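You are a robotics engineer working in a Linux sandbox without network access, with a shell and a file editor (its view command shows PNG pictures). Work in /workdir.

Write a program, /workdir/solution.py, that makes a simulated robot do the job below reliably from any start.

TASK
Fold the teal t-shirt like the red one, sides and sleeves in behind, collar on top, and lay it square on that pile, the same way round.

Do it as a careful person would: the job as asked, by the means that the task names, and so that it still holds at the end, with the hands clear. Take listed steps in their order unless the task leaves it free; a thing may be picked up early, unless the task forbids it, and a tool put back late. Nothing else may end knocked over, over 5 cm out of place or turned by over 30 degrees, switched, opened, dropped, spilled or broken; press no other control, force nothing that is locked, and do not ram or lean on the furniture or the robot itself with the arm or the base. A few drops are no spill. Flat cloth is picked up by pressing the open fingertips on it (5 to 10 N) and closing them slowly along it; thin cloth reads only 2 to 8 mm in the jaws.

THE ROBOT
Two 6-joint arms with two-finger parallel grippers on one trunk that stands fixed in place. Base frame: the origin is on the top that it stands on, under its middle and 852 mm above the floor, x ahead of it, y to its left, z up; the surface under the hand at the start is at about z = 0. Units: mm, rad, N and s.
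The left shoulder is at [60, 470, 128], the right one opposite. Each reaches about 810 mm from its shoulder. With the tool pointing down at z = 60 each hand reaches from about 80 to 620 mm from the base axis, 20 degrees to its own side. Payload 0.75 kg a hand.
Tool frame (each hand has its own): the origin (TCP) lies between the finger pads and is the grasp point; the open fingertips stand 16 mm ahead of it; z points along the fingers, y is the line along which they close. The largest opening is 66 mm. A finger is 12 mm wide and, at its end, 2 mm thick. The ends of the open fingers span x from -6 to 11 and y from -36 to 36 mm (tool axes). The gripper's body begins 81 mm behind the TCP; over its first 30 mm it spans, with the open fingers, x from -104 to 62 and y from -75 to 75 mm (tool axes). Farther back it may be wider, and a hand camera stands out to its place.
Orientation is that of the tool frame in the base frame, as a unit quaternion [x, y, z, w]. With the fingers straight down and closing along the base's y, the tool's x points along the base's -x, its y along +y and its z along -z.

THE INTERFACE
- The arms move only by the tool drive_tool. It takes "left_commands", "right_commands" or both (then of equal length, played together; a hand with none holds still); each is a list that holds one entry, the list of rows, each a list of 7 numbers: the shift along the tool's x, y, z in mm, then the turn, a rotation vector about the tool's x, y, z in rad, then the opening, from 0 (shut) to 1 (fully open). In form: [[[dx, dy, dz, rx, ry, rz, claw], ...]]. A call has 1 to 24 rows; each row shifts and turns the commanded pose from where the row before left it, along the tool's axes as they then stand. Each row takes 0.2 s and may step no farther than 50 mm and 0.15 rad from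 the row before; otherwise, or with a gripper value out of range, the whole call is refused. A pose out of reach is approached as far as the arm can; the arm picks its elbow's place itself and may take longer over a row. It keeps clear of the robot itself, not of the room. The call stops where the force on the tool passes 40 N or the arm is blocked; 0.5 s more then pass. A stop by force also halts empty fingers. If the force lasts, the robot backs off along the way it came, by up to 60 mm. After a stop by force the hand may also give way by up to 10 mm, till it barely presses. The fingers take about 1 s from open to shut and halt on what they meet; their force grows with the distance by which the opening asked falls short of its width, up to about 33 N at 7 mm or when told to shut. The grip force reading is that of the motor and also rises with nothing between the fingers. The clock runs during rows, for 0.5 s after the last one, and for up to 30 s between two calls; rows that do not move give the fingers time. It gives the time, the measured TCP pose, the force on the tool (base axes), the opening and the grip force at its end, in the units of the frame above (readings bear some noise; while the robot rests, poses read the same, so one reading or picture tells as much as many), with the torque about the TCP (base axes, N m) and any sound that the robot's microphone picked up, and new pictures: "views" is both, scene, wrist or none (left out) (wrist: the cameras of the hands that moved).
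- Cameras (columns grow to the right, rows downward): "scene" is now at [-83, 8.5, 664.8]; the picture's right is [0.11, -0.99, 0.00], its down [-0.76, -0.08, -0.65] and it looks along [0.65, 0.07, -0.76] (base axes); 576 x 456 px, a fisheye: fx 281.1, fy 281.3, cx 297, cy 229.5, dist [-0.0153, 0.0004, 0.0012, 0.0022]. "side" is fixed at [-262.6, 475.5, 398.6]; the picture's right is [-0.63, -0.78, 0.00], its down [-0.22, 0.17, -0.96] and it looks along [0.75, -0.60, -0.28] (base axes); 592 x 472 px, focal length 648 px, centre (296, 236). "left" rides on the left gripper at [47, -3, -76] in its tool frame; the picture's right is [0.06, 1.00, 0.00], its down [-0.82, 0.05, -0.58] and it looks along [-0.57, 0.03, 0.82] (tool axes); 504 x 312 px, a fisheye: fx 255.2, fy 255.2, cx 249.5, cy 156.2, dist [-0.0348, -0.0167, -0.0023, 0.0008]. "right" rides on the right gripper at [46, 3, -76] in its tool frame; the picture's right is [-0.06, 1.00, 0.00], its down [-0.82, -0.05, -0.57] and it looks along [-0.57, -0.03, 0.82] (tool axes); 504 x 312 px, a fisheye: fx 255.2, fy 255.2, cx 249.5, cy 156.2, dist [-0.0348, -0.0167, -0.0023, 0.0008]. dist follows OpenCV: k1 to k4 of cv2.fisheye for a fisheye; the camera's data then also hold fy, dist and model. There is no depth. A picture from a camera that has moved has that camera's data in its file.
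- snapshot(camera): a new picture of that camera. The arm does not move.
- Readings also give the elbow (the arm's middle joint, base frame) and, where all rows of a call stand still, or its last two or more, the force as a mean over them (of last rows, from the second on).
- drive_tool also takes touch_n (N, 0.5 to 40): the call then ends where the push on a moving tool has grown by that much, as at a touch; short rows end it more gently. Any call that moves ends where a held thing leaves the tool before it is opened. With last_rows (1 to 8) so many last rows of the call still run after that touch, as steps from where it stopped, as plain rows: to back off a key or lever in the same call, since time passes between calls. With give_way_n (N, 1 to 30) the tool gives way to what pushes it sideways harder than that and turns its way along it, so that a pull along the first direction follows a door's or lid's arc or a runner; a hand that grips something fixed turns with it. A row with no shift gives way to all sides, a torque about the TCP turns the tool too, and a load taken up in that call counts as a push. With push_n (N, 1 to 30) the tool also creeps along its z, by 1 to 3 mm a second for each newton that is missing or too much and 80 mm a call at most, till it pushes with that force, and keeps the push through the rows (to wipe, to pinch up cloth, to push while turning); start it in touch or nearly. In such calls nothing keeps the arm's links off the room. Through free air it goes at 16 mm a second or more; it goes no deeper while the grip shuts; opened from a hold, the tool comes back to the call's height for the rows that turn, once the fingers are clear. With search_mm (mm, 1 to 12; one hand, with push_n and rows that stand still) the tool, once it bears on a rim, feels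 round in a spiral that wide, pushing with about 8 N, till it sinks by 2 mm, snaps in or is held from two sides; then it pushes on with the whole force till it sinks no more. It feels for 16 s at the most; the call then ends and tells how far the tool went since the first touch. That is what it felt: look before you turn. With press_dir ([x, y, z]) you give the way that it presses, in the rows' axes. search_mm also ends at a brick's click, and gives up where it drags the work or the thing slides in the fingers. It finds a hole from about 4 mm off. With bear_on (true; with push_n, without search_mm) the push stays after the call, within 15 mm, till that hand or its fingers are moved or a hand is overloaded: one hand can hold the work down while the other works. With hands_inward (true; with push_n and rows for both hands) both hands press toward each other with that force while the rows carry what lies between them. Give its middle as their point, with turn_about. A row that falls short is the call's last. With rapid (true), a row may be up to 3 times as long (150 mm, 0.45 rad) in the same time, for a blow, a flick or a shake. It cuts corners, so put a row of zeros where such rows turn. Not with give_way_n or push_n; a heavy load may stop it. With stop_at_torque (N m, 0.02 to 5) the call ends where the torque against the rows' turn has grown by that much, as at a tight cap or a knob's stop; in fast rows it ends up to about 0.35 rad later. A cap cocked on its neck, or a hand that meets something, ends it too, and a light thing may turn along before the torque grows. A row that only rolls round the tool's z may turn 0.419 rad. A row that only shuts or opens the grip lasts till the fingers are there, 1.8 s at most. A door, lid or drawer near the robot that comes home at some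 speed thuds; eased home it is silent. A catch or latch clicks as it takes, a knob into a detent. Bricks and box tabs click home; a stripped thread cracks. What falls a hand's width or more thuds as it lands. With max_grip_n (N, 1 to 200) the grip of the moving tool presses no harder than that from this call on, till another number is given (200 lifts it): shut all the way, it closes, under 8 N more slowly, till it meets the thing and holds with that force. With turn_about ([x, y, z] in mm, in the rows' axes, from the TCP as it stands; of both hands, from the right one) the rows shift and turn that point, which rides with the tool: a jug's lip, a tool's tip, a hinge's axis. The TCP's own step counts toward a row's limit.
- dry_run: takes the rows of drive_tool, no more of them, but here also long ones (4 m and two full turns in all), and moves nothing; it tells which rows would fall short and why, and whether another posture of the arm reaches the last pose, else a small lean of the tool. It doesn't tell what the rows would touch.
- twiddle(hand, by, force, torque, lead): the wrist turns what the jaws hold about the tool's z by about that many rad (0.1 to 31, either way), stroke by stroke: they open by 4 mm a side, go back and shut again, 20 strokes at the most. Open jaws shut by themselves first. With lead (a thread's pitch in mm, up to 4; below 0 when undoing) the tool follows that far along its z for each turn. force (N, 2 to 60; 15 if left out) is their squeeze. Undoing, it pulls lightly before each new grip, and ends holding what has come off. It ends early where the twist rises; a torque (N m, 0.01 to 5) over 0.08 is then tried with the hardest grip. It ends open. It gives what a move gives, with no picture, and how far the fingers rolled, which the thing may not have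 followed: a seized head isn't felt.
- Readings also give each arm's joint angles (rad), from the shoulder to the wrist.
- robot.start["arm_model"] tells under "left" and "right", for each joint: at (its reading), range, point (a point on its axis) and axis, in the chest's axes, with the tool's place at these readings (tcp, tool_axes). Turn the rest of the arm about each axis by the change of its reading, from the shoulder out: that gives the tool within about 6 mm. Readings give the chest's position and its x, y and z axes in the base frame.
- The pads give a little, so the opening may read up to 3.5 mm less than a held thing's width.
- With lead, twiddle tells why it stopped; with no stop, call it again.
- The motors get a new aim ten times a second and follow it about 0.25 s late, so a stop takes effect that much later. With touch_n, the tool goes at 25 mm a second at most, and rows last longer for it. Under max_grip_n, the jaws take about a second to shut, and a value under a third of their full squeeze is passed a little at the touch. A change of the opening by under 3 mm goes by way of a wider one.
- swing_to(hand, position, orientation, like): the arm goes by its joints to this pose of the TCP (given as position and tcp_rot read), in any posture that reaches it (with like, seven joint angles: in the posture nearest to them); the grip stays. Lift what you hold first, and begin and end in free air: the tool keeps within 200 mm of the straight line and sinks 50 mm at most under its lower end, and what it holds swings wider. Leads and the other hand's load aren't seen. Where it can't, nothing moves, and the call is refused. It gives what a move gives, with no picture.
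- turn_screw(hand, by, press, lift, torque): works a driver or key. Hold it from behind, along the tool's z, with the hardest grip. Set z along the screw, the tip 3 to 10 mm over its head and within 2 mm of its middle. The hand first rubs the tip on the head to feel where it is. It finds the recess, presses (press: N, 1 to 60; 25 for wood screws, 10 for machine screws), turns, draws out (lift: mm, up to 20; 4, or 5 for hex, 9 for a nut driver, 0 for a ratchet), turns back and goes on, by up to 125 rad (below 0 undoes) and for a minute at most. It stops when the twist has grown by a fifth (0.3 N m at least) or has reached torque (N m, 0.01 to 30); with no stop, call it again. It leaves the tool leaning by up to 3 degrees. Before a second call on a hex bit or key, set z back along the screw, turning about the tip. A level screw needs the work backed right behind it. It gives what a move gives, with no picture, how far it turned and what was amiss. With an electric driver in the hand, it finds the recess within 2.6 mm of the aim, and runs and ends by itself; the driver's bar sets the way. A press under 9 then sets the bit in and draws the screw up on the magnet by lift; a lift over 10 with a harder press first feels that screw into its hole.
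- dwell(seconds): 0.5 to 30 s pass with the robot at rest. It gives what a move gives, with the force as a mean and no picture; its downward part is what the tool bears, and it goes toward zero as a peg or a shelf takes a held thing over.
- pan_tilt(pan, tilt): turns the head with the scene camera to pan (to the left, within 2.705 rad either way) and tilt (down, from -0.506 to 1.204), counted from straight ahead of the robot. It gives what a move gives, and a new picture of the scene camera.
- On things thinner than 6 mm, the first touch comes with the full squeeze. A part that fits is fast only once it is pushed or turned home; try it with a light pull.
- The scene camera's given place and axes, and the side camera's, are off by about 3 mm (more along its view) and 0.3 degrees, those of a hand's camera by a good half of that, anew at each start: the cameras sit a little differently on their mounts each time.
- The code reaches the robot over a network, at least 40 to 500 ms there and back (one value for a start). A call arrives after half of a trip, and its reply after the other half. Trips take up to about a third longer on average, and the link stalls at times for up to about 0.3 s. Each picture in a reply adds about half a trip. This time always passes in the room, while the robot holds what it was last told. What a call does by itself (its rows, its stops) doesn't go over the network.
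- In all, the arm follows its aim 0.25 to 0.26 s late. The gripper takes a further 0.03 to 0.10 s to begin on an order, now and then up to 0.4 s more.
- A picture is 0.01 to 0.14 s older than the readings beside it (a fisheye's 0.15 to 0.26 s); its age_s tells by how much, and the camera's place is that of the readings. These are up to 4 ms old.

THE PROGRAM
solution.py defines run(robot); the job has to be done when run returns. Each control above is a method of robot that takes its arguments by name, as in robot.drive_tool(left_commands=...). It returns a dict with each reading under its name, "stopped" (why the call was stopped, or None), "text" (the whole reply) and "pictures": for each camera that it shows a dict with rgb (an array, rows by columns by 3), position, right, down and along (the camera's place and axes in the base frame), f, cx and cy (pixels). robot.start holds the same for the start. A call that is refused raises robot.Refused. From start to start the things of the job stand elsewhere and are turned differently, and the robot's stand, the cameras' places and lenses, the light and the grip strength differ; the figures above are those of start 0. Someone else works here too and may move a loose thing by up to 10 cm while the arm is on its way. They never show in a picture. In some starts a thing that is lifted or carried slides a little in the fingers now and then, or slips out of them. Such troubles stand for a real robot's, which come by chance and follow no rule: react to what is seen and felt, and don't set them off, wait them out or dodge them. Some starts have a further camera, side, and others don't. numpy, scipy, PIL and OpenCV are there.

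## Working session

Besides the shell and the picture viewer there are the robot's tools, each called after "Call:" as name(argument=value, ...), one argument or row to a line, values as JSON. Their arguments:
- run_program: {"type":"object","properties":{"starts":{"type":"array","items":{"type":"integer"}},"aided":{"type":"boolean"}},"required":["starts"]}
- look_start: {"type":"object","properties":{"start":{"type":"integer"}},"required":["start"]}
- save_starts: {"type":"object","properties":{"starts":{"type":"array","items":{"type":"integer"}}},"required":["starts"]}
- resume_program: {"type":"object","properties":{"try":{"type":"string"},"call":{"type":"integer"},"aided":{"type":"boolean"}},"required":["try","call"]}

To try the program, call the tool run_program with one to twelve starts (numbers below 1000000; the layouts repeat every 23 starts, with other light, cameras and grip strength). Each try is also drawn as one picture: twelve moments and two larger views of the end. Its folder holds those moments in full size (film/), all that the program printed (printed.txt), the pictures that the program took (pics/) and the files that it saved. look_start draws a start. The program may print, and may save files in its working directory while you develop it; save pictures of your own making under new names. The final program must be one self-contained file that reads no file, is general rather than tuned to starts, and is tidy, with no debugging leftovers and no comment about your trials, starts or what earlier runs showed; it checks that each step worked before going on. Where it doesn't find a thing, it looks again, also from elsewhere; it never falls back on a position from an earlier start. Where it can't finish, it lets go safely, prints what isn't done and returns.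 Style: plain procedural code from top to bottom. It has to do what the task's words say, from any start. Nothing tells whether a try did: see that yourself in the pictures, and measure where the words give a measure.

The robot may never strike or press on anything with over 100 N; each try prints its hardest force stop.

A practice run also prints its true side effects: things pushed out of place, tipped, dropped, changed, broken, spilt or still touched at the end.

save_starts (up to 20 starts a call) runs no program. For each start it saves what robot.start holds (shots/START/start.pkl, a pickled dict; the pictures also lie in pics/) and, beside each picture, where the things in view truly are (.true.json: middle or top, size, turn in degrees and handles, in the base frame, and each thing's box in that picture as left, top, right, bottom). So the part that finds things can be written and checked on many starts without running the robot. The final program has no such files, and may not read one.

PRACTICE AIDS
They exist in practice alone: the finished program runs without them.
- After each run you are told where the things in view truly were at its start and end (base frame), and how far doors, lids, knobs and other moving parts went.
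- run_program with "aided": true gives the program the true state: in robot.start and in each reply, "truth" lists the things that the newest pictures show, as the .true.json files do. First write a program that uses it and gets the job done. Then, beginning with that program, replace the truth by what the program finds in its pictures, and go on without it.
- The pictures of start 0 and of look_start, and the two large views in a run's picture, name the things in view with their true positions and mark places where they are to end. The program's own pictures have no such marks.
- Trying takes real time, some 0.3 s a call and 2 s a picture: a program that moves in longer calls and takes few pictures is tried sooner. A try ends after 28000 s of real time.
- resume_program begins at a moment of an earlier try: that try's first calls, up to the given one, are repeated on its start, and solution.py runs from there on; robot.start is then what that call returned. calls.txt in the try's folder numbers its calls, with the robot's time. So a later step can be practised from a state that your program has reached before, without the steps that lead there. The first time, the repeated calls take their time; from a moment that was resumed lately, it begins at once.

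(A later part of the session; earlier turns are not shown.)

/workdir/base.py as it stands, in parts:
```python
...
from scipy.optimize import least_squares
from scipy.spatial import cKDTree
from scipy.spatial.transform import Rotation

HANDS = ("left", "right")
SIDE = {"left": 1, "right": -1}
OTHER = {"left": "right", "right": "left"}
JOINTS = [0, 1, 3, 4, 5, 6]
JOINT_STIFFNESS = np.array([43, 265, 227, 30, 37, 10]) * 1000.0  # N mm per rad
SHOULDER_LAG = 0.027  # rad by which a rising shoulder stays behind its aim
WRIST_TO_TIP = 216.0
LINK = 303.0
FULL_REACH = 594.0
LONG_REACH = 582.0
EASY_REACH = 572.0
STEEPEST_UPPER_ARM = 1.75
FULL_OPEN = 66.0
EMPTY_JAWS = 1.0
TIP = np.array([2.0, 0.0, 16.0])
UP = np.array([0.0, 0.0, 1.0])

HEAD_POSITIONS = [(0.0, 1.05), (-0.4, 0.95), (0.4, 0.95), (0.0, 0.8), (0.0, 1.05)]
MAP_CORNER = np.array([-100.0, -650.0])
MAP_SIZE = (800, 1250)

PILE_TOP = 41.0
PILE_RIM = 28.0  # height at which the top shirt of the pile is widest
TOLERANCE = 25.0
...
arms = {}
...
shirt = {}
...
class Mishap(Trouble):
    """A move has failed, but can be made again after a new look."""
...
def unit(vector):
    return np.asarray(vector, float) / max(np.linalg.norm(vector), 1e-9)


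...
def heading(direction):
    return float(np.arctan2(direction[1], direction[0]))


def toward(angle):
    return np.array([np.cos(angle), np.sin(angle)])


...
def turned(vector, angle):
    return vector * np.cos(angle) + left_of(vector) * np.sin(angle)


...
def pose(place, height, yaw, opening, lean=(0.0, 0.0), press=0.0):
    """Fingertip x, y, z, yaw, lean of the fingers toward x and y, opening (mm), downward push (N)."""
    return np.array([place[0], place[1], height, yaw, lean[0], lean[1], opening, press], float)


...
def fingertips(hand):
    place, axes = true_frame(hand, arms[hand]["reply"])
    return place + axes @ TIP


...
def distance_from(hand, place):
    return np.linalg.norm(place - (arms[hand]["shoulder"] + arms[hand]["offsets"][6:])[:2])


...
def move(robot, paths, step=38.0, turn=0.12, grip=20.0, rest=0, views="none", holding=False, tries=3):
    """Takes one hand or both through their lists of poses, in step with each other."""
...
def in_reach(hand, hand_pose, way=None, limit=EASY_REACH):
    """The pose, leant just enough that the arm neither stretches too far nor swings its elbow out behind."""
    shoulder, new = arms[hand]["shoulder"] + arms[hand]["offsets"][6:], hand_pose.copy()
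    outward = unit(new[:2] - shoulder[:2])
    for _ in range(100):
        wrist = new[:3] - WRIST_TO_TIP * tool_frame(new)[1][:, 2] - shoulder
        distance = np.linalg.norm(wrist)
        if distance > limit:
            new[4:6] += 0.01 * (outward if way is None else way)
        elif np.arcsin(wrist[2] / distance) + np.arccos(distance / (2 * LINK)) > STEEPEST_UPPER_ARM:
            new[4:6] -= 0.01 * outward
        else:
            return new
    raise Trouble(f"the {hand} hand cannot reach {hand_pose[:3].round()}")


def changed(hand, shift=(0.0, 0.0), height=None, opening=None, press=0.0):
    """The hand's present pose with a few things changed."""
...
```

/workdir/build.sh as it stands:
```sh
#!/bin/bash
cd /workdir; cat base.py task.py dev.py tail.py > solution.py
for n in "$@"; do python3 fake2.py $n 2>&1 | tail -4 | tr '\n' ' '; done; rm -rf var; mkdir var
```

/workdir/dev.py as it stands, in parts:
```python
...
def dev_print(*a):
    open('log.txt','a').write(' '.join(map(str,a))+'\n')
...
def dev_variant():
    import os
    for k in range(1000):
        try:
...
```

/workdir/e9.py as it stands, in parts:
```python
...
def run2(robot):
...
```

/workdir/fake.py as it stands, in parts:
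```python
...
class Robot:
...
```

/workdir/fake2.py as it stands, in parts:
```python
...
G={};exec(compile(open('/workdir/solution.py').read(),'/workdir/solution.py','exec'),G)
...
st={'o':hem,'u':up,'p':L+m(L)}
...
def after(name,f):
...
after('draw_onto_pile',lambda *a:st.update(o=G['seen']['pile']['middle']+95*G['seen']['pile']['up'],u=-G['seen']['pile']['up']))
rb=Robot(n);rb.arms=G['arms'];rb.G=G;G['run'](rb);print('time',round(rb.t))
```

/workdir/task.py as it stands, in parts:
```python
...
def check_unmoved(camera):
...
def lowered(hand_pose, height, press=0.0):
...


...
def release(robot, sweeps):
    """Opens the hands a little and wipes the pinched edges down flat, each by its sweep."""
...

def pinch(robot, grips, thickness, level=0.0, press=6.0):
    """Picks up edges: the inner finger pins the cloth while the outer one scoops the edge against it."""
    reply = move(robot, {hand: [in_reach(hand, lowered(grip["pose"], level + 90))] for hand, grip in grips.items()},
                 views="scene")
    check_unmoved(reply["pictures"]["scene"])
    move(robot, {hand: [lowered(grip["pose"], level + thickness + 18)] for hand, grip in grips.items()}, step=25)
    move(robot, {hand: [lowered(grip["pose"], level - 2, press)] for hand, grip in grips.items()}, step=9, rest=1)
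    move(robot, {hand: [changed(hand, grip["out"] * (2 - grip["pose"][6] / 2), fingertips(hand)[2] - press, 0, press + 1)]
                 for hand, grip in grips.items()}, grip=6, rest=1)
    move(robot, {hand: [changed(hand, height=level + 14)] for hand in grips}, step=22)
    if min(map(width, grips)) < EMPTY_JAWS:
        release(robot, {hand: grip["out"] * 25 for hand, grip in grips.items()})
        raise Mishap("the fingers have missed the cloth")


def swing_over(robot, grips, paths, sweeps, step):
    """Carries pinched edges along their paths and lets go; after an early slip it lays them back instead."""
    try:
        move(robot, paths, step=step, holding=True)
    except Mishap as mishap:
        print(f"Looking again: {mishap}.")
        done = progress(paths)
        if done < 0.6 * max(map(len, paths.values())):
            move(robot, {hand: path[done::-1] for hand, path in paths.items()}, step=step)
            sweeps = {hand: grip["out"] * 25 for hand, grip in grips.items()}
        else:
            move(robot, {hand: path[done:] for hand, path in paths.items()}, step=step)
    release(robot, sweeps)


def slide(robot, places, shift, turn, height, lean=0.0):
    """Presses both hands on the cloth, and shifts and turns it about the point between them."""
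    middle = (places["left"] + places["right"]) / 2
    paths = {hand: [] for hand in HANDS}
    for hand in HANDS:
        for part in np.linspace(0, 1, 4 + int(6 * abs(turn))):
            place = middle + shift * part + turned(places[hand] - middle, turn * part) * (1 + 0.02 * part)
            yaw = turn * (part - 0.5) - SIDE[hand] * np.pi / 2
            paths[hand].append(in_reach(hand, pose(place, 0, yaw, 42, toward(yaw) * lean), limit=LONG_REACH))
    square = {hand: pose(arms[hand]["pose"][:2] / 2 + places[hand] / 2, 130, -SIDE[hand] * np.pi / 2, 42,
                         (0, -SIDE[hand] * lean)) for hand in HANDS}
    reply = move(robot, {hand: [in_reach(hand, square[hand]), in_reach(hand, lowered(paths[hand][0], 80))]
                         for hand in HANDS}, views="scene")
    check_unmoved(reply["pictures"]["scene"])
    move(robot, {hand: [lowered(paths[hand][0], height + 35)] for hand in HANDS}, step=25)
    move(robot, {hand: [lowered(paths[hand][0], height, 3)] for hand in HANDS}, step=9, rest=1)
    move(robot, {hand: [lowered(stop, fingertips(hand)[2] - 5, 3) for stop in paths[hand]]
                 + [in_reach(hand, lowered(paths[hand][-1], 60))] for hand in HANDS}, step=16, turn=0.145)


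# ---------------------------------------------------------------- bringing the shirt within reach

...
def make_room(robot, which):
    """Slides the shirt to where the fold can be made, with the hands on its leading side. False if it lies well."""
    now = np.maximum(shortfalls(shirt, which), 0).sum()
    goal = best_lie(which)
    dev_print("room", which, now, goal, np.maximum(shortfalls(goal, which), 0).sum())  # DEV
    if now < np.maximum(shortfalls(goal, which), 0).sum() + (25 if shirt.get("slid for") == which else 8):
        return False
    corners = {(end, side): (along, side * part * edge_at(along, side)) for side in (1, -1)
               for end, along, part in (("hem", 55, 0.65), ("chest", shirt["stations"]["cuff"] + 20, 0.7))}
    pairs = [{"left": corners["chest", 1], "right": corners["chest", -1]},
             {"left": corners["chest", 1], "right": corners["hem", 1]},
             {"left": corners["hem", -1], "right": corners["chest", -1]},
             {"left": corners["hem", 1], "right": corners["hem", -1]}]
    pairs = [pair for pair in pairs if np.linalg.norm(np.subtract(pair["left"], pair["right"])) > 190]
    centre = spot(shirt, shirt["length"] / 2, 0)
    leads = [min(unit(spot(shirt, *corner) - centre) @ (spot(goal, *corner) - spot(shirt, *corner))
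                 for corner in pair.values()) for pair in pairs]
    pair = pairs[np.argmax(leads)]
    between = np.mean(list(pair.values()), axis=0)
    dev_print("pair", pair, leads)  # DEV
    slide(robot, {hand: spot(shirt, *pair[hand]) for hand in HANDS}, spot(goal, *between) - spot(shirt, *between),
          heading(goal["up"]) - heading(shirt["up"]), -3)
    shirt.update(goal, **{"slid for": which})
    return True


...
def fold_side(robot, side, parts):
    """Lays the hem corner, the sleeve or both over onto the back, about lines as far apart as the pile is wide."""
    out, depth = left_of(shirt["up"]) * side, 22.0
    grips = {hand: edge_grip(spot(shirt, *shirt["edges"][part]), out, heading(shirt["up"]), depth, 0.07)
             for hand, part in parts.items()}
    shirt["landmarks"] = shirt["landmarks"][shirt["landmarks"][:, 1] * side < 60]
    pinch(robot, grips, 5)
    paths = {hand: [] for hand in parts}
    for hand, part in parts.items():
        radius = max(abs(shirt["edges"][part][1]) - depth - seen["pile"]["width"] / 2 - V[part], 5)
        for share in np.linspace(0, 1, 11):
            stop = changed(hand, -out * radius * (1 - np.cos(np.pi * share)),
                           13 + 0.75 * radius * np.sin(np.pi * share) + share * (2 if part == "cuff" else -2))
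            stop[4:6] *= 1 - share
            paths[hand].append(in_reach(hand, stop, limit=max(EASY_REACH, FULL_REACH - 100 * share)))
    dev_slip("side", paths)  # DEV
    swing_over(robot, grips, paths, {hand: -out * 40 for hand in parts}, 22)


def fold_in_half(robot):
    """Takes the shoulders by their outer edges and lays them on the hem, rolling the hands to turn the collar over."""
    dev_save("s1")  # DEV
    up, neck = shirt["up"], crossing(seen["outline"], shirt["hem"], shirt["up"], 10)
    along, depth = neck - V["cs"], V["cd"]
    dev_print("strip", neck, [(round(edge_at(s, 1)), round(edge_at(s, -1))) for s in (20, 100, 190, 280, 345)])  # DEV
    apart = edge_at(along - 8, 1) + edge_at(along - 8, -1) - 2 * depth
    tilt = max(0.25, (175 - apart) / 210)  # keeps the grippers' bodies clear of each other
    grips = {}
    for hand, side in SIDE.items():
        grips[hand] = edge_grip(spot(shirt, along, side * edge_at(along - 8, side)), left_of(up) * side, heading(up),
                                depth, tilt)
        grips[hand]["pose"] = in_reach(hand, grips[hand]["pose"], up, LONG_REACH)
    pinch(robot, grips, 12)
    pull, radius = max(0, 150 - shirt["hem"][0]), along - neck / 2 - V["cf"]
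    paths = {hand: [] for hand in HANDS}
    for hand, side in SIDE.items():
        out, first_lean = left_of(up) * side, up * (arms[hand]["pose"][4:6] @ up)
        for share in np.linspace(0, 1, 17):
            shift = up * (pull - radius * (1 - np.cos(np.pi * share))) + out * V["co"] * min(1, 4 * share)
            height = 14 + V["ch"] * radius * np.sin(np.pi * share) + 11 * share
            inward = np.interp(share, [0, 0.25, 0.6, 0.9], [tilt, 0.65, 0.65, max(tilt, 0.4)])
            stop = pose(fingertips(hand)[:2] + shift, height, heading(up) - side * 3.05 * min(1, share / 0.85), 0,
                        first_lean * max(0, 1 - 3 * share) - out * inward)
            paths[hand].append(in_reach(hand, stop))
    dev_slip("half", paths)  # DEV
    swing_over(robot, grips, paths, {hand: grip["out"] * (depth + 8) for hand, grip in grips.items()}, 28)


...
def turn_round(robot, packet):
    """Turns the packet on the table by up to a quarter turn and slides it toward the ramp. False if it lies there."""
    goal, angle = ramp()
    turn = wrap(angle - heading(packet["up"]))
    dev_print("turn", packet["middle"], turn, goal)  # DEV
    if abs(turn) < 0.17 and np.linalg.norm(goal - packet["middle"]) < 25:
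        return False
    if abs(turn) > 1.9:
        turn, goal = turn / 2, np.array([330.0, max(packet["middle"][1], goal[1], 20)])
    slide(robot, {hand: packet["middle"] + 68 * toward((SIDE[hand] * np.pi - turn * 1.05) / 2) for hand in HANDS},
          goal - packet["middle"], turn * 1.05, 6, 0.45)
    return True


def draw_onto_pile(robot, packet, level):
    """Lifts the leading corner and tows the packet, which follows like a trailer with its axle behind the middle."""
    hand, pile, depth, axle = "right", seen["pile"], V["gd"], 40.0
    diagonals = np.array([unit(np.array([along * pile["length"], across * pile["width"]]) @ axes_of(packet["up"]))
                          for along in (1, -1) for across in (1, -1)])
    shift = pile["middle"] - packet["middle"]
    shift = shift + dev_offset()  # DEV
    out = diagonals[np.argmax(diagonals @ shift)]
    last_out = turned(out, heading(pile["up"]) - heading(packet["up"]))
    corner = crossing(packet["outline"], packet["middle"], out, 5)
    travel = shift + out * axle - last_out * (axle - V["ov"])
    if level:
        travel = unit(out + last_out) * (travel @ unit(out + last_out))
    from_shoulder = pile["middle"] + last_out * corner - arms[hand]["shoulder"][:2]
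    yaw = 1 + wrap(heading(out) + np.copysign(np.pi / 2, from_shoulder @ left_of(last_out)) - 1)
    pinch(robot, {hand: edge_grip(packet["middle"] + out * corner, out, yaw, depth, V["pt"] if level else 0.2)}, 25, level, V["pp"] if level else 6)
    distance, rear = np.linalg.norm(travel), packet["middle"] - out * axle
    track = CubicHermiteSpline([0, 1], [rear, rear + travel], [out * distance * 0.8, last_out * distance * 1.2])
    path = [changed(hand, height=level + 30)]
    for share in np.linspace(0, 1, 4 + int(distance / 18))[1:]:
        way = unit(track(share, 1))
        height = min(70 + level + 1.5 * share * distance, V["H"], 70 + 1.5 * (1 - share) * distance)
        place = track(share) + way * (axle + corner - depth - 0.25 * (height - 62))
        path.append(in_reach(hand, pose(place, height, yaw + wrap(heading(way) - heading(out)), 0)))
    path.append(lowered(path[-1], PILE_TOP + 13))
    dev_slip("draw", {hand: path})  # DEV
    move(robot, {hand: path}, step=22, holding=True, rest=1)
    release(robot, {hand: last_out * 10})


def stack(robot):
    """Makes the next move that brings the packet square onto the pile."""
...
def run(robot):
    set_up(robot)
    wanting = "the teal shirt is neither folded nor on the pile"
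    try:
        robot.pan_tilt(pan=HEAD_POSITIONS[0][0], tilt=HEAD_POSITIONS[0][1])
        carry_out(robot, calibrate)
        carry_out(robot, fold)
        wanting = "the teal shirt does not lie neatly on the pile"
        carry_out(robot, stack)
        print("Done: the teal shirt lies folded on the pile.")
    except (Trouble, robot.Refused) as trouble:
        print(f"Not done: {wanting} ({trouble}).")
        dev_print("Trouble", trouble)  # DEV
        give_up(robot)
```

View /workdir/runs/014_start20/film.png

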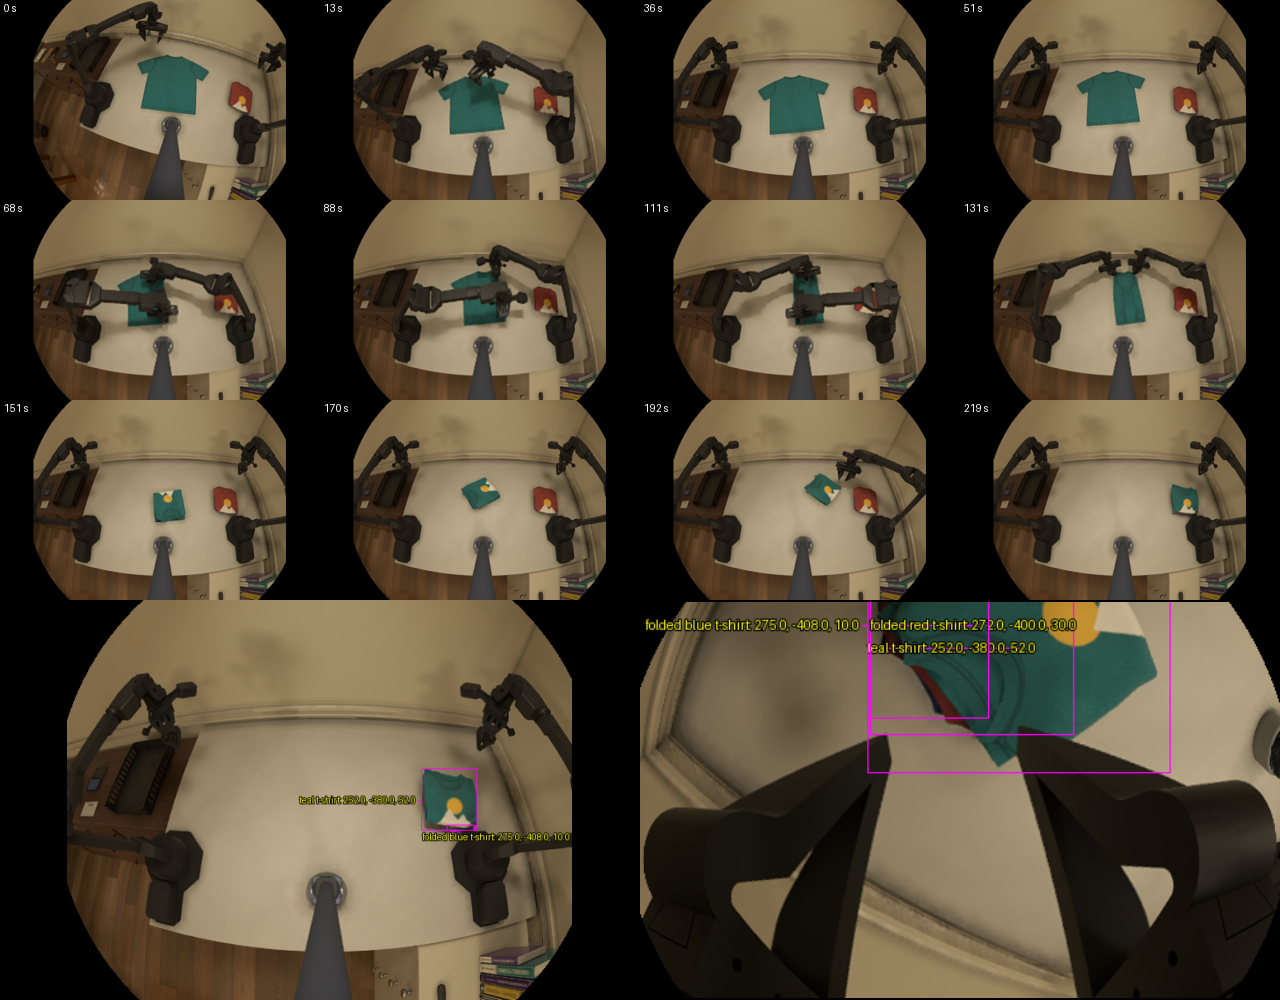

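```bash
cd /workdir && python3 - <<'E'
s=open('task.py').read()
def cut(a,b,new):
    global s
    i=s.index(a); j=s.index(b,i) if b else len(s)
    s=s[:i]+new+s[j:]
cut('def pinch(','def swing_over','''def press_down(robot, poses, height):
    """Lowers the open hands to the height, and on till each one is felt to bear on the cloth."""
    above = {hand: [in_reach(hand, lowered(hand_pose, height + 85))] for hand, hand_pose in poses.items()}
    check_unmoved(move(robot, above, views="scene")["pictures"]["scene"])
    move(robot, {hand: [lowered(hand_pose, height + 27)] for hand, hand_pose in poses.items()}, step=25)
    free = list(poses)
    for goal in height - 4.0 * np.arange(4):
        reply = move(robot, {hand: [lowered(poses[hand], goal, 6)] for hand in free}, step=9, rest=1)
        free = [hand for hand in free if fingertips(hand)[2] - goal < 3.5 or reply[hand + "_contact_force"][2] < 9]
        if not free:
            return


def pinch(robot, grips, thickness, level=0.0):
    """Picks up edges: the inner finger pins the cloth while the outer one scoops the edge against it."""
    press_down(robot, {hand: grip["pose"] for hand, grip in grips.items()}, level + thickness - 4)
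    move(robot, {hand: [changed(hand, grip["out"] * (2 - grip["pose"][6] / 2), fingertips(hand)[2] - 6, 0, 7)]
                 for hand, grip in grips.items()}, grip=6, rest=1)
    move(robot, {hand: [changed(hand, height=level + 14)] for hand in grips}, step=22)
    if min(map(width, grips)) < EMPTY_JAWS:
        release(robot, {hand: grip["out"] * 25 for hand, grip in grips.items()})
        raise Mishap("the fingers have missed the cloth")


''')
cut('def slide(','# ---------------------------------------------------------------- bringing','''def slide(robot, places, shift, turn, thickness):
    """Presses both hands on the cloth, and shifts and turns it about the point between them."""
    middle = (places["left"] + places["right"]) / 2
    lean = max(0.0, 270 - np.linalg.norm(places["left"] - places["right"])) / 295  # keeps the grippers apart
    paths = {hand: [] for hand in HANDS}
    for hand in HANDS:
        for part in np.linspace(0, 1, 4 + int(6 * abs(turn))):
            place = middle + shift * part + turned(places[hand] - middle, turn * part) * (1 + 0.02 * part)
            yaw = turn * (part - 0.5) - SIDE[hand] * np.pi / 2
            paths[hand].append(in_reach(hand, pose(place, 0, yaw, 42, toward(yaw) * lean), limit=LONG_REACH))
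    move(robot, {hand: [in_reach(hand, pose((arms[hand]["pose"][:2] + places[hand]) / 2, 130, -side * np.pi / 2, 42,
                                            (0, -side * lean)))] for hand, side in SIDE.items()})
    press_down(robot, {hand: path[0] for hand, path in paths.items()}, thickness - 4)
    move(robot, {hand: [lowered(stop, fingertips(hand)[2] - 4, 3) for stop in path]
                 + [in_reach(hand, lowered(path[-1], 60))] for hand, path in paths.items()}, step=16, turn=0.145)


''')
s=s.replace('heading(shirt["up"]), -3)','heading(shirt["up"]), 4)').replace('turn * 1.05, 6, 0.45)','turn * 1.05, 12)')
s=s.replace('pinch(robot, grips, 5)','pinch(robot, grips, 2)').replace('pinch(robot, grips, 12)','pinch(robot, grips, 7)')
s=s.replace('V["pt"] if level else 0.2)}, 25, level, V["pp"] if level else 6)','0.04 if level else 0.2)}, 9, level)')
s=s.replace('V["gd"], 40.0','V["gd"], V["axle"]')
open('task.py','w').write(s)
b=open('base.py').read()
b=b.replace('STEEPEST_UPPER_ARM = 1.75','LEAST_REACH = 140.0\nSTEEPEST_UPPER_ARM = 1.75')
b=b.replace('''    outward = unit(new[:2] - shoulder[:2])
''','''    outward = unit(new[:2] - shoulder[:2])
    new[:2] += outward * max(0.0, LEAST_REACH - distance_from(hand, new[:2]))
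''').replace('"""The pose, leant just enough that the arm neither stretches too far nor swings its elbow out behind."""','"""The pose, clear of the arm\'s foot and leant so that the arm neither overstretches nor swings out behind."""')
open('base.py','w').write(b)
E
cat > tail.py <<'E'

V={};run2=run
def run(robot):
    k=dev_variant()%12
    V.update(hem=6,cuff=7,cs=28,cd=25,co=3,cf=-1,ch=[.48,.56][k%2],gd=32,H=150,ov=11,axle=24)
    dev_print('VAR',k,V);print(k)
    try: run2(robot)
    except Exception as e:
        import traceback;dev_print(traceback.format_exc());print(repr(e)[:80])
E
python3 - <<'E'
s=open('/workdir/fake2.py').read()
s=s.replace("rb=Robot(n)",'''from scipy.spatial import cKDTree
import inspect
def box(x,y,z):
    P=np.stack(np.meshgrid(*[np.linspace(a,b,int((b-a)/10)+2) for a,b in (x,y,z)]),-1).reshape(-1,3);return P
BODY=np.vstack([box((-104,62),(-40,40),(-111,-81)),box((-40,40),(-75,75),(-140,-81)),box((-116,-60),(-25,25),(-150,-100)),box((-10,10),(-36,36),(-81,16)),box((-35,35),(-35,35),(-235,-140))])
CL={}
def cloud(h,p,q):
    pl,ax=G['tool_frame'](p);w=p[:3]-216*ax[:,2];sh=G['arms'][h]['shoulder'];d=w-sh;D=np.linalg.norm(d)
    e=sh+d/2+G['unit'](np.array([0,0,1])-d*d[2]/D**2)*np.sqrt(max(303**2-D*D/4,0))
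    u=G['unit'](w-e);a=G['unit'](np.cross(u,[0,0,1]));b=np.cross(u,a)
    F=np.array([e+(w-e)*t+35*(a*np.cos(f)+b*np.sin(f)) for t in np.linspace(0,1,20) for f in np.arange(8)*.785])
    return np.vstack([pl+BODY@ax.T,F])
tf=G['tracks_for']
def tracks_for(paths,*a):
    T=tf(paths,*a);tag='/'.join(f.function for f in inspect.stack(0)[2:6][::-1] if f.function not in('w','carry_out','run','fold','stack'))
    for i in range(len(next(iter(T.values())))):
        C=[cloud(h,T[h][i] if h in T else G['arms'][h]['pose'],0) for h in ('left','right')]
        d=cKDTree(C[0]).query(C[1],distance_upper_bound=80)[0].min();A=np.vstack(C)
        for k,v in (('hand',d),('pole',np.hypot(A[:,0],A[:,1]).min()-35),('wall',640-A[:,0].max())):
            CL[k,tag]=min(CL.get((k,tag),999),v)
    return T
if len(sys.argv)>2:
    G['tracks_for']=tracks_for;R=np.random.default_rng(int(sys.argv[2])*100+n)
    st.update(o=st['o']+R.normal(size=2)*6,u=G['turned'](st['u'],R.normal()*.015))
    after('fold_side',lambda *a:st.update(o=st['o']+R.normal(size=2)*8,u=G['turned'](st['u'],R.normal()*.02)))
rb=Robot(n)''')
s+="\nif CL: print(n,' '.join(f'{k[0]}:{k[1]}={v:.0f}' for k,v in CL.items() if v<25))\n"
open('/workdir/fake2.py','w').write(s)
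E
./build.sh 13; nproc; (for n in $(seq 0 22); do echo $n; done) | xargs -P 8 -I{} sh -c 'python3 fake2.py {} 1 2>&1 | tail -3 | tr "\n" " " | sed "s/: the teal shirt lies folded on the pile//"; echo' ; rm -rf var; mkdir var
```

```text
0 Done: the teal shirt lies folded on the pile. time 233 2
Done. time 193 6 hand:look/park=15 hand:fold_side/swing_over/release=25 wall:fold_in_half/pinch/press_down=19 wall:fold_in_half/pinch=19 pole:fold_in_half/swing_over=22 wall:fold_in_half/swing_over=9 pole:fold_in_half/swing_over/release=23 
Done. time 199 0 hand:look/park=2 hand:fold_side/swing_over/release=17 wall:fold_in_half/pinch/press_down=21 wall:fold_in_half/pinch=21 pole:fold_in_half/swing_over=22 wall:fold_in_half/swing_over=9 pole:fold_in_half/swing_over/release=23 
Done. time 194 5 pole:fold_in_half/swing_over=23 wall:fold_in_half/swing_over=10 pole:fold_in_half/swing_over/release=23 
Done. time 211 4 hand:calibrate=21 wall:fold_in_half/pinch/press_down=12 wall:fold_in_half/pinch=12 pole:fold_in_half/swing_over=23 wall:fold_in_half/swing_over=9 pole:fold_in_half/swing_over/release=23 
Done. time 214 7 wall:fold_in_half/swing_over=12 
Done. time 218 1 pole:fold_side/pinch/press_down=15 pole:fold_side/pinch=15 pole:fold_side/swing_over=16 wall:fold_in_half/pinch/press_down=18 wall:fold_in_half/pinch=18 wall:fold_in_half/swing_over=18 
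Done. time 215 2 hand:look/park=14 hand:fold_side/swing_over/release=18 wall:fold_in_half/swing_over=13 
Done. time 215 3 wall:fold_in_half/swing_over=21 
Done. time 231 8 hand:look/park=8 hand:fold_side/swing_over/release=9 pole:fold_in_half/swing_over=24 wall:fold_in_half/swing_over=9 pole:fold_in_half/swing_over/release=24 
Done. time 216 9 hand:look/park=15 hand:fold_side/swing_over/release=22 wall:fold_in_half/swing_over=18 wall:turn_round/slide=19 
Done. time 233 12 hand:look/park=2 hand:fold_side/swing_over=15 hand:fold_side/swing_over/release=2 wall:fold_in_half/swing_over=17 
Done. time 230 10 wall:fold_in_half/pinch/press_down=24 wall:fold_in_half/pinch=24 wall:fold_in_half/swing_over=20 
Done. time 236 11 hand:look/park=3 hand:fold_side/swing_over=20 hand:fold_side/swing_over/release=2 wall:fold_in_half/pinch/press_down=24 wall:fold_in_half/pinch=24 wall:fold_in_half/swing_over=13 
Done. time 233 13 hand:look/park=9 hand:make_room/slide=25 hand:make_room/slide/press_down=25 hand:fold_side/swing_over/release=11 wall:fold_in_half/pinch/press_down=14 wall:fold_in_half/pinch=14 wall:fold_in_half/swing_over=15 
Done. time 234 15 hand:look/park=6 hand:fold_side/swing_over=24 hand:fold_side/swing_over/release=9 wall:fold_in_half/pinch/press_down=24 wall:fold_in_half/pinch=24 wall:fold_in_half/swing_over=14 
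Done. time 233 14 hand:look/park=12 hand:fold_side/swing_over/release=25 wall:fold_in_half/swing_over=14 
Done. time 213 17 wall:fold_in_half/swing_over=10 
Done. time 213 16 pole:fold_in_half/swing_over=23 wall:fold_in_half/swing_over=10 pole:fold_in_half/swing_over/release=23 
Done. time 212 20 hand:look/park=15 wall:fold_in_half/swing_over=11 
Done. time 211 22 hand:look/park=24 wall:fold_in_half/pinch/press_down=24 wall:fold_in_half/pinch=24 wall:fold_in_half/swing_over=19 
Done. time 199 18 pole:fold_in_half/swing_over=23 wall:fold_in_half/swing_over=9 pole:fold_in_half/swing_over/release=23 pole:turn_round/slide=20 pole:turn_round/slide/press_down=20 
Done. time 216 19 wall:fold_in_half/swing_over=18 
Done. time 229 21 wall:fold_in_half/swing_over=19 
```

```bash
cd /workdir && python3 - <<'E'
s=open('fake2.py').read()
s=s.replace("        for k,v in (('hand'","        if d<20 and len(sys.argv)>3:\n            dd,ii=cKDTree(C[0]).query(C[1]);j=dd.argmin();print(tag,round(d),[(T[h][i] if h in T else G['arms'][h]['pose'])[:6].round(1).tolist() for h in ('left','right')],C[1][j].round(),[BODY[x].round() if x<len(BODY) else 'arm' for x in (ii[j],j)])\n        for k,v in (('hand'")
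open('fake2.py','w').write(s)
E
python3 fake2.py 12 1 v | cut -c1-220; python3 fake2.py 0 1 v | cut -c1-220; grep -h -A1 "swing_over/release" runs/014_start11/log.txt | head -2; grep -o -h "Trouble.*\|(hand on[^)]*)\|([a-z ]* on the[^)]*)" runs/0{09,10,11,12,13,14}*/log.txt | cut -c1-80 | sort | uniq -c; rm -rf var; mkdir var
```

```text
0
fold_side/swing_over 15 [[162.1, 21.9, 11.0, 0.2, -0.0, 0.0], [403.2, 146.1, 15.0, 0.2, 0.3, 0.6]] [291.  16. 189.] [array([-116.,  -25., -150.]), 'arm']
fold_side/swing_over/release 15 [[161.7, 23.8, 11.0, 0.2, 0.0, 0.0], [402.8, 148.0, 15.0, 0.2, 0.3, 0.6]] [290.  17. 188.] [array([-116.,  -25., -150.]), 'arm']
fold_side/swing_over/release 14 [[161.3, 25.8, 11.0, 0.2, 0.0, 0.0], [402.4, 150.0, 15.0, 0.2, 0.3, 0.6]] [289.  18. 187.] [array([-116.,  -25., -150.]), 'arm']
fold_side/swing_over/release 14 [[160.9, 27.7, 11.0, 0.2, 0.0, 0.0], [402.0, 152.0, 15.0, 0.2, 0.3, 0.6]] [288.  18. 186.] [array([-116.,  -25., -150.]), 'arm']
fold_side/swing_over/release 14 [[160.5, 29.7, 11.0, 0.2, -0.0, 0.0], [401.6, 153.9, 15.0, 0.2, 0.4, 0.6]] [287.  19. 185.] [array([-116.,  -25., -150.]), 'arm']
fold_side/swing_over/release 4 [[157.8, 43.4, 15.0, 0.2, 0.0, 0.0], [398.9, 167.7, 19.0, 0.2, 0.4, 0.7]] [282.  43. 181.] [array([-116.,  -25., -150.]), array([  35.,   26., -216.])]
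fold_side/swing_over/release 3 [[155.0, 57.2, 19.0, 0.2, -0.0, 0.0], [396.1, 181.4, 23.0, 0.2, 0.4, 0.8]] [278.  53. 167.] [array([-116.,  -25., -133.]), array([  35.,   26., -206.])]
fold_side/swing_over/release 3 [[154.8, 58.1, 32.0, 0.2, 0.0, 0.0], [396.0, 182.4, 36.0, 0.2, 0.4, 0.8]] [274.  59. 183.] [array([-116.,  -25., -133.]), array([  35.,   35., -206.])]
fold_side/swing_over/release 2 [[154.6, 59.1, 45.0, 0.2, 0.0, 0.0], [395.8, 183.3, 49.0, 0.2, 0.4, 0.8]] [273.  58. 194.] [array([-116.,  -25., -133.]), array([  35.,   35., -206.])]
fold_side/swing_over/release 3 [[154.4, 60.1, 58.0, 0.2, 0.0, 0.0], [395.6, 184.3, 62.0, 0.2, 0.4, 0.8]] [275.  64. 199.] [array([-116.,  -17., -125.]), array([  35.,   35., -197.])]
fold_side/swing_over/release 4 [[154.2, 61.1, 71.0, 0.2, -0.0, 0.0], [395.4, 185.3, 75.0, 0.2, 0.4, 0.8]] [277.  57. 205.] [array([-116.,  -25., -117.]), array([  35.,   26., -197.])]
look/park 3 [[154.2, 61.1, 90.5, 0.2, 0.0, 0.0], [395.4, 185.3, 92.5, 0.2, 0.4, 0.8]] [273.  61. 224.] [array([-116.,  -25., -117.]), array([  35.,   35., -197.])]
look/park 4 [[154.2, 61.1, 110.0, 0.2, -0.0, 0.0], [395.4, 185.3, 110.0, 0.2, 0.5, 0.8]] [276.  66. 233.] [array([-116.,  -17., -108.]), array([  35.,   35., -188.])]
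look/park 2 [[164.0, 81.6, 117.1, 0.1, 0.0, 0.0], [390.9, 150.3, 117.1, 0.2, 0.4, 0.8]] [281.  98. 243.] [array([-116.,    0., -108.]), array([  31.,   75., -140.])]
look/park 2 [[173.7, 102.1, 124.1, 0.1, 0.0, 0.0], [386.5, 115.3, 124.1, 0.3, 0.4, 0.7]] [281.  87. 229.] [array([-104.,  -22.,  -88.]), array([  40.,   75., -110.])]
look/park 12 [[183.5, 122.7, 131.2, 0.0, 0.0, 0.0], [382.1, 80.2, 131.2, 0.3, 0.4, 0.7]] [295.  75. 222.] [array([-104.,  -40.,  -81.]), array([ 31.,  75., -81.])]
Done: the teal shirt lies folded on the pile.
time 233
12 hand:look/park=2 hand:fold_side/swing_over=15 hand:fold_side/swing_over/release=2 wall:fold_in_half/swing_over=17
1
fold_side/swing_over/release 19 [[156.9, 28.5, 45.0, 0.1, 0.0, 0.0], [405.7, 138.3, 49.0, 0.1, 0.4, 0.6]] [290.  12. 223.] [array([-116.,  -25., -150.]), 'arm']
fold_side/swing_over/release 17 [[156.8, 29.5, 58.0, 0.1, 0.0, 0.0], [405.6, 139.3, 62.0, 0.1, 0.4, 0.6]] [288.  10. 233.] [array([-116.,  -25., -150.]), 'arm']
fold_side/swing_over/release 17 [[156.7, 30.5, 71.0, 0.1, -0.0, 0.0], [405.4, 140.3, 75.0, 0.1, 0.4, 0.6]] [287.   9. 243.] [array([-116.,  -25., -150.]), 'arm']
look/park 16 [[156.7, 30.5, 90.5, 0.1, 0.0, 0.0], [405.4, 140.3, 92.5, 0.1, 0.4, 0.6]] [292.  22. 261.] [array([-116.,  -25., -150.]), array([  35.,   18., -216.])]
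look/park 13 [[156.7, 30.5, 110.0, 0.1, -0.0, 0.0], [405.4, 140.3, 110.0, 0.1, 0.4, 0.6]] [288.  26. 280.] [array([-116.,  -25., -150.]), array([  35.,   26., -216.])]
look/park 10 [[167.6, 55.8, 118.0, 0.1, 0.0, 0.0], [399.7, 103.6, 118.0, 0.2, 0.4, 0.6]] [294.  78. 258.] [array([-116.,   17., -125.]), array([  40.,   75., -140.])]
look/park 2 [[178.4, 81.1, 126.0, 0.0, 0.0, 0.0], [394.0, 67.0, 126.0, 0.2, 0.3, 0.6]] [295.  56. 252.] [array([-116.,  -25., -108.]), array([  40.,   75., -120.])]
Done: the teal shirt lies folded on the pile.
time 199
0 hand:look/park=2 hand:fold_side/swing_over/release=17 wall:fold_in_half/pinch/press_down=21 wall:fold_in_half/pinch=21 pole:fold_in_half/swing_over=22 wall:fold_in_half/swing_over=9 pole:fold_in_half/swing_over/release
54 swing_over/release | r [400 183  75] e[ 4 -1  5] F[ 9 15 -5] w24.6 | l [166  43  71] e[ 1  2 -8] F[-1 -1 -7] w23.7 
59 look/park | l [320 410 230] e[-3 -2 -3] F[-6  0 -7] w40.8 | r [ 320 -410  230] e[-2  0 -4] F[ 5  1 -4] w40.2 
      9 (hand on the other arm)
      1 Trouble an arm is held up (None)
      1 Trouble an arm is held up (stopped in row 3 (right hand): the force on the tool 
      2 Trouble the fingers have missed the cloth
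     13 Trouble the shirt is crumpled
      2 Trouble("it has not come right after several goes")
      6 Trouble(f"an arm is held up ({reply['stopped']})")
      1 Trouble(f"the {hand} hand cannot reach {hand_pose[:3].round()}")
      2 Trouble: an arm is held up (None)
      1 Trouble: an arm is held up (stopped in row 4 (right hand): the force on the tool
      1 Trouble: an arm is held up (stopped in row 5 (right hand): the force on the tool
      1 Trouble: an arm is held up (stopped in row 7 (right hand): the force on the tool
      1 Trouble: an arm is held up (stopped in row 9 (right hand): the force on the tool
      2 Trouble: it has not come right after several goes
      1 Trouble: the right hand cannot reach [477.  77.  90.]
```

```bash
cd /workdir && python3 - <<'E'
s=open('task.py').read()
a='''            stop[4:6] *= 1 - share
'''
assert a in s
s=s.replace(a,'''            stop[4:6] = stop[4:6] * (1 - share) - apart[part] * 0.1 * share
''')
s=s.replace('''    paths = {hand: [] for hand in parts}
''','''    paths, apart = {hand: [] for hand in parts}, {"cuff": shirt["up"], "hem": -shirt["up"]}
''')
s=s.replace('{hand: -out * 40 for hand in parts}, 22)','{hand: apart[part] * 8 - out * 40 for hand, part in parts.items()}, 22)')
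open('task.py','w').write(s)
E
./build.sh; for n in 12 0 1 11; do python3 fake2.py $n 1 | tail -1 | cut -c1-330; done; rm -rf var; mkdir var
```

```text
12 hand:look/park=20 wall:fold_in_half/swing_over=17
0 wall:fold_in_half/pinch/press_down=21 wall:fold_in_half/pinch=21 pole:fold_in_half/swing_over=22 wall:fold_in_half/swing_over=9 pole:fold_in_half/swing_over/release=23
1 pole:fold_side/pinch/press_down=15 pole:fold_side/pinch=15 pole:fold_side/swing_over=16 wall:fold_in_half/pinch/press_down=18 wall:fold_in_half/pinch=18 wall:fold_in_half/swing_over=18
11 hand:look/park=24 wall:fold_in_half/pinch/press_down=24 wall:fold_in_half/pinch=24 wall:fold_in_half/swing_over=13
```

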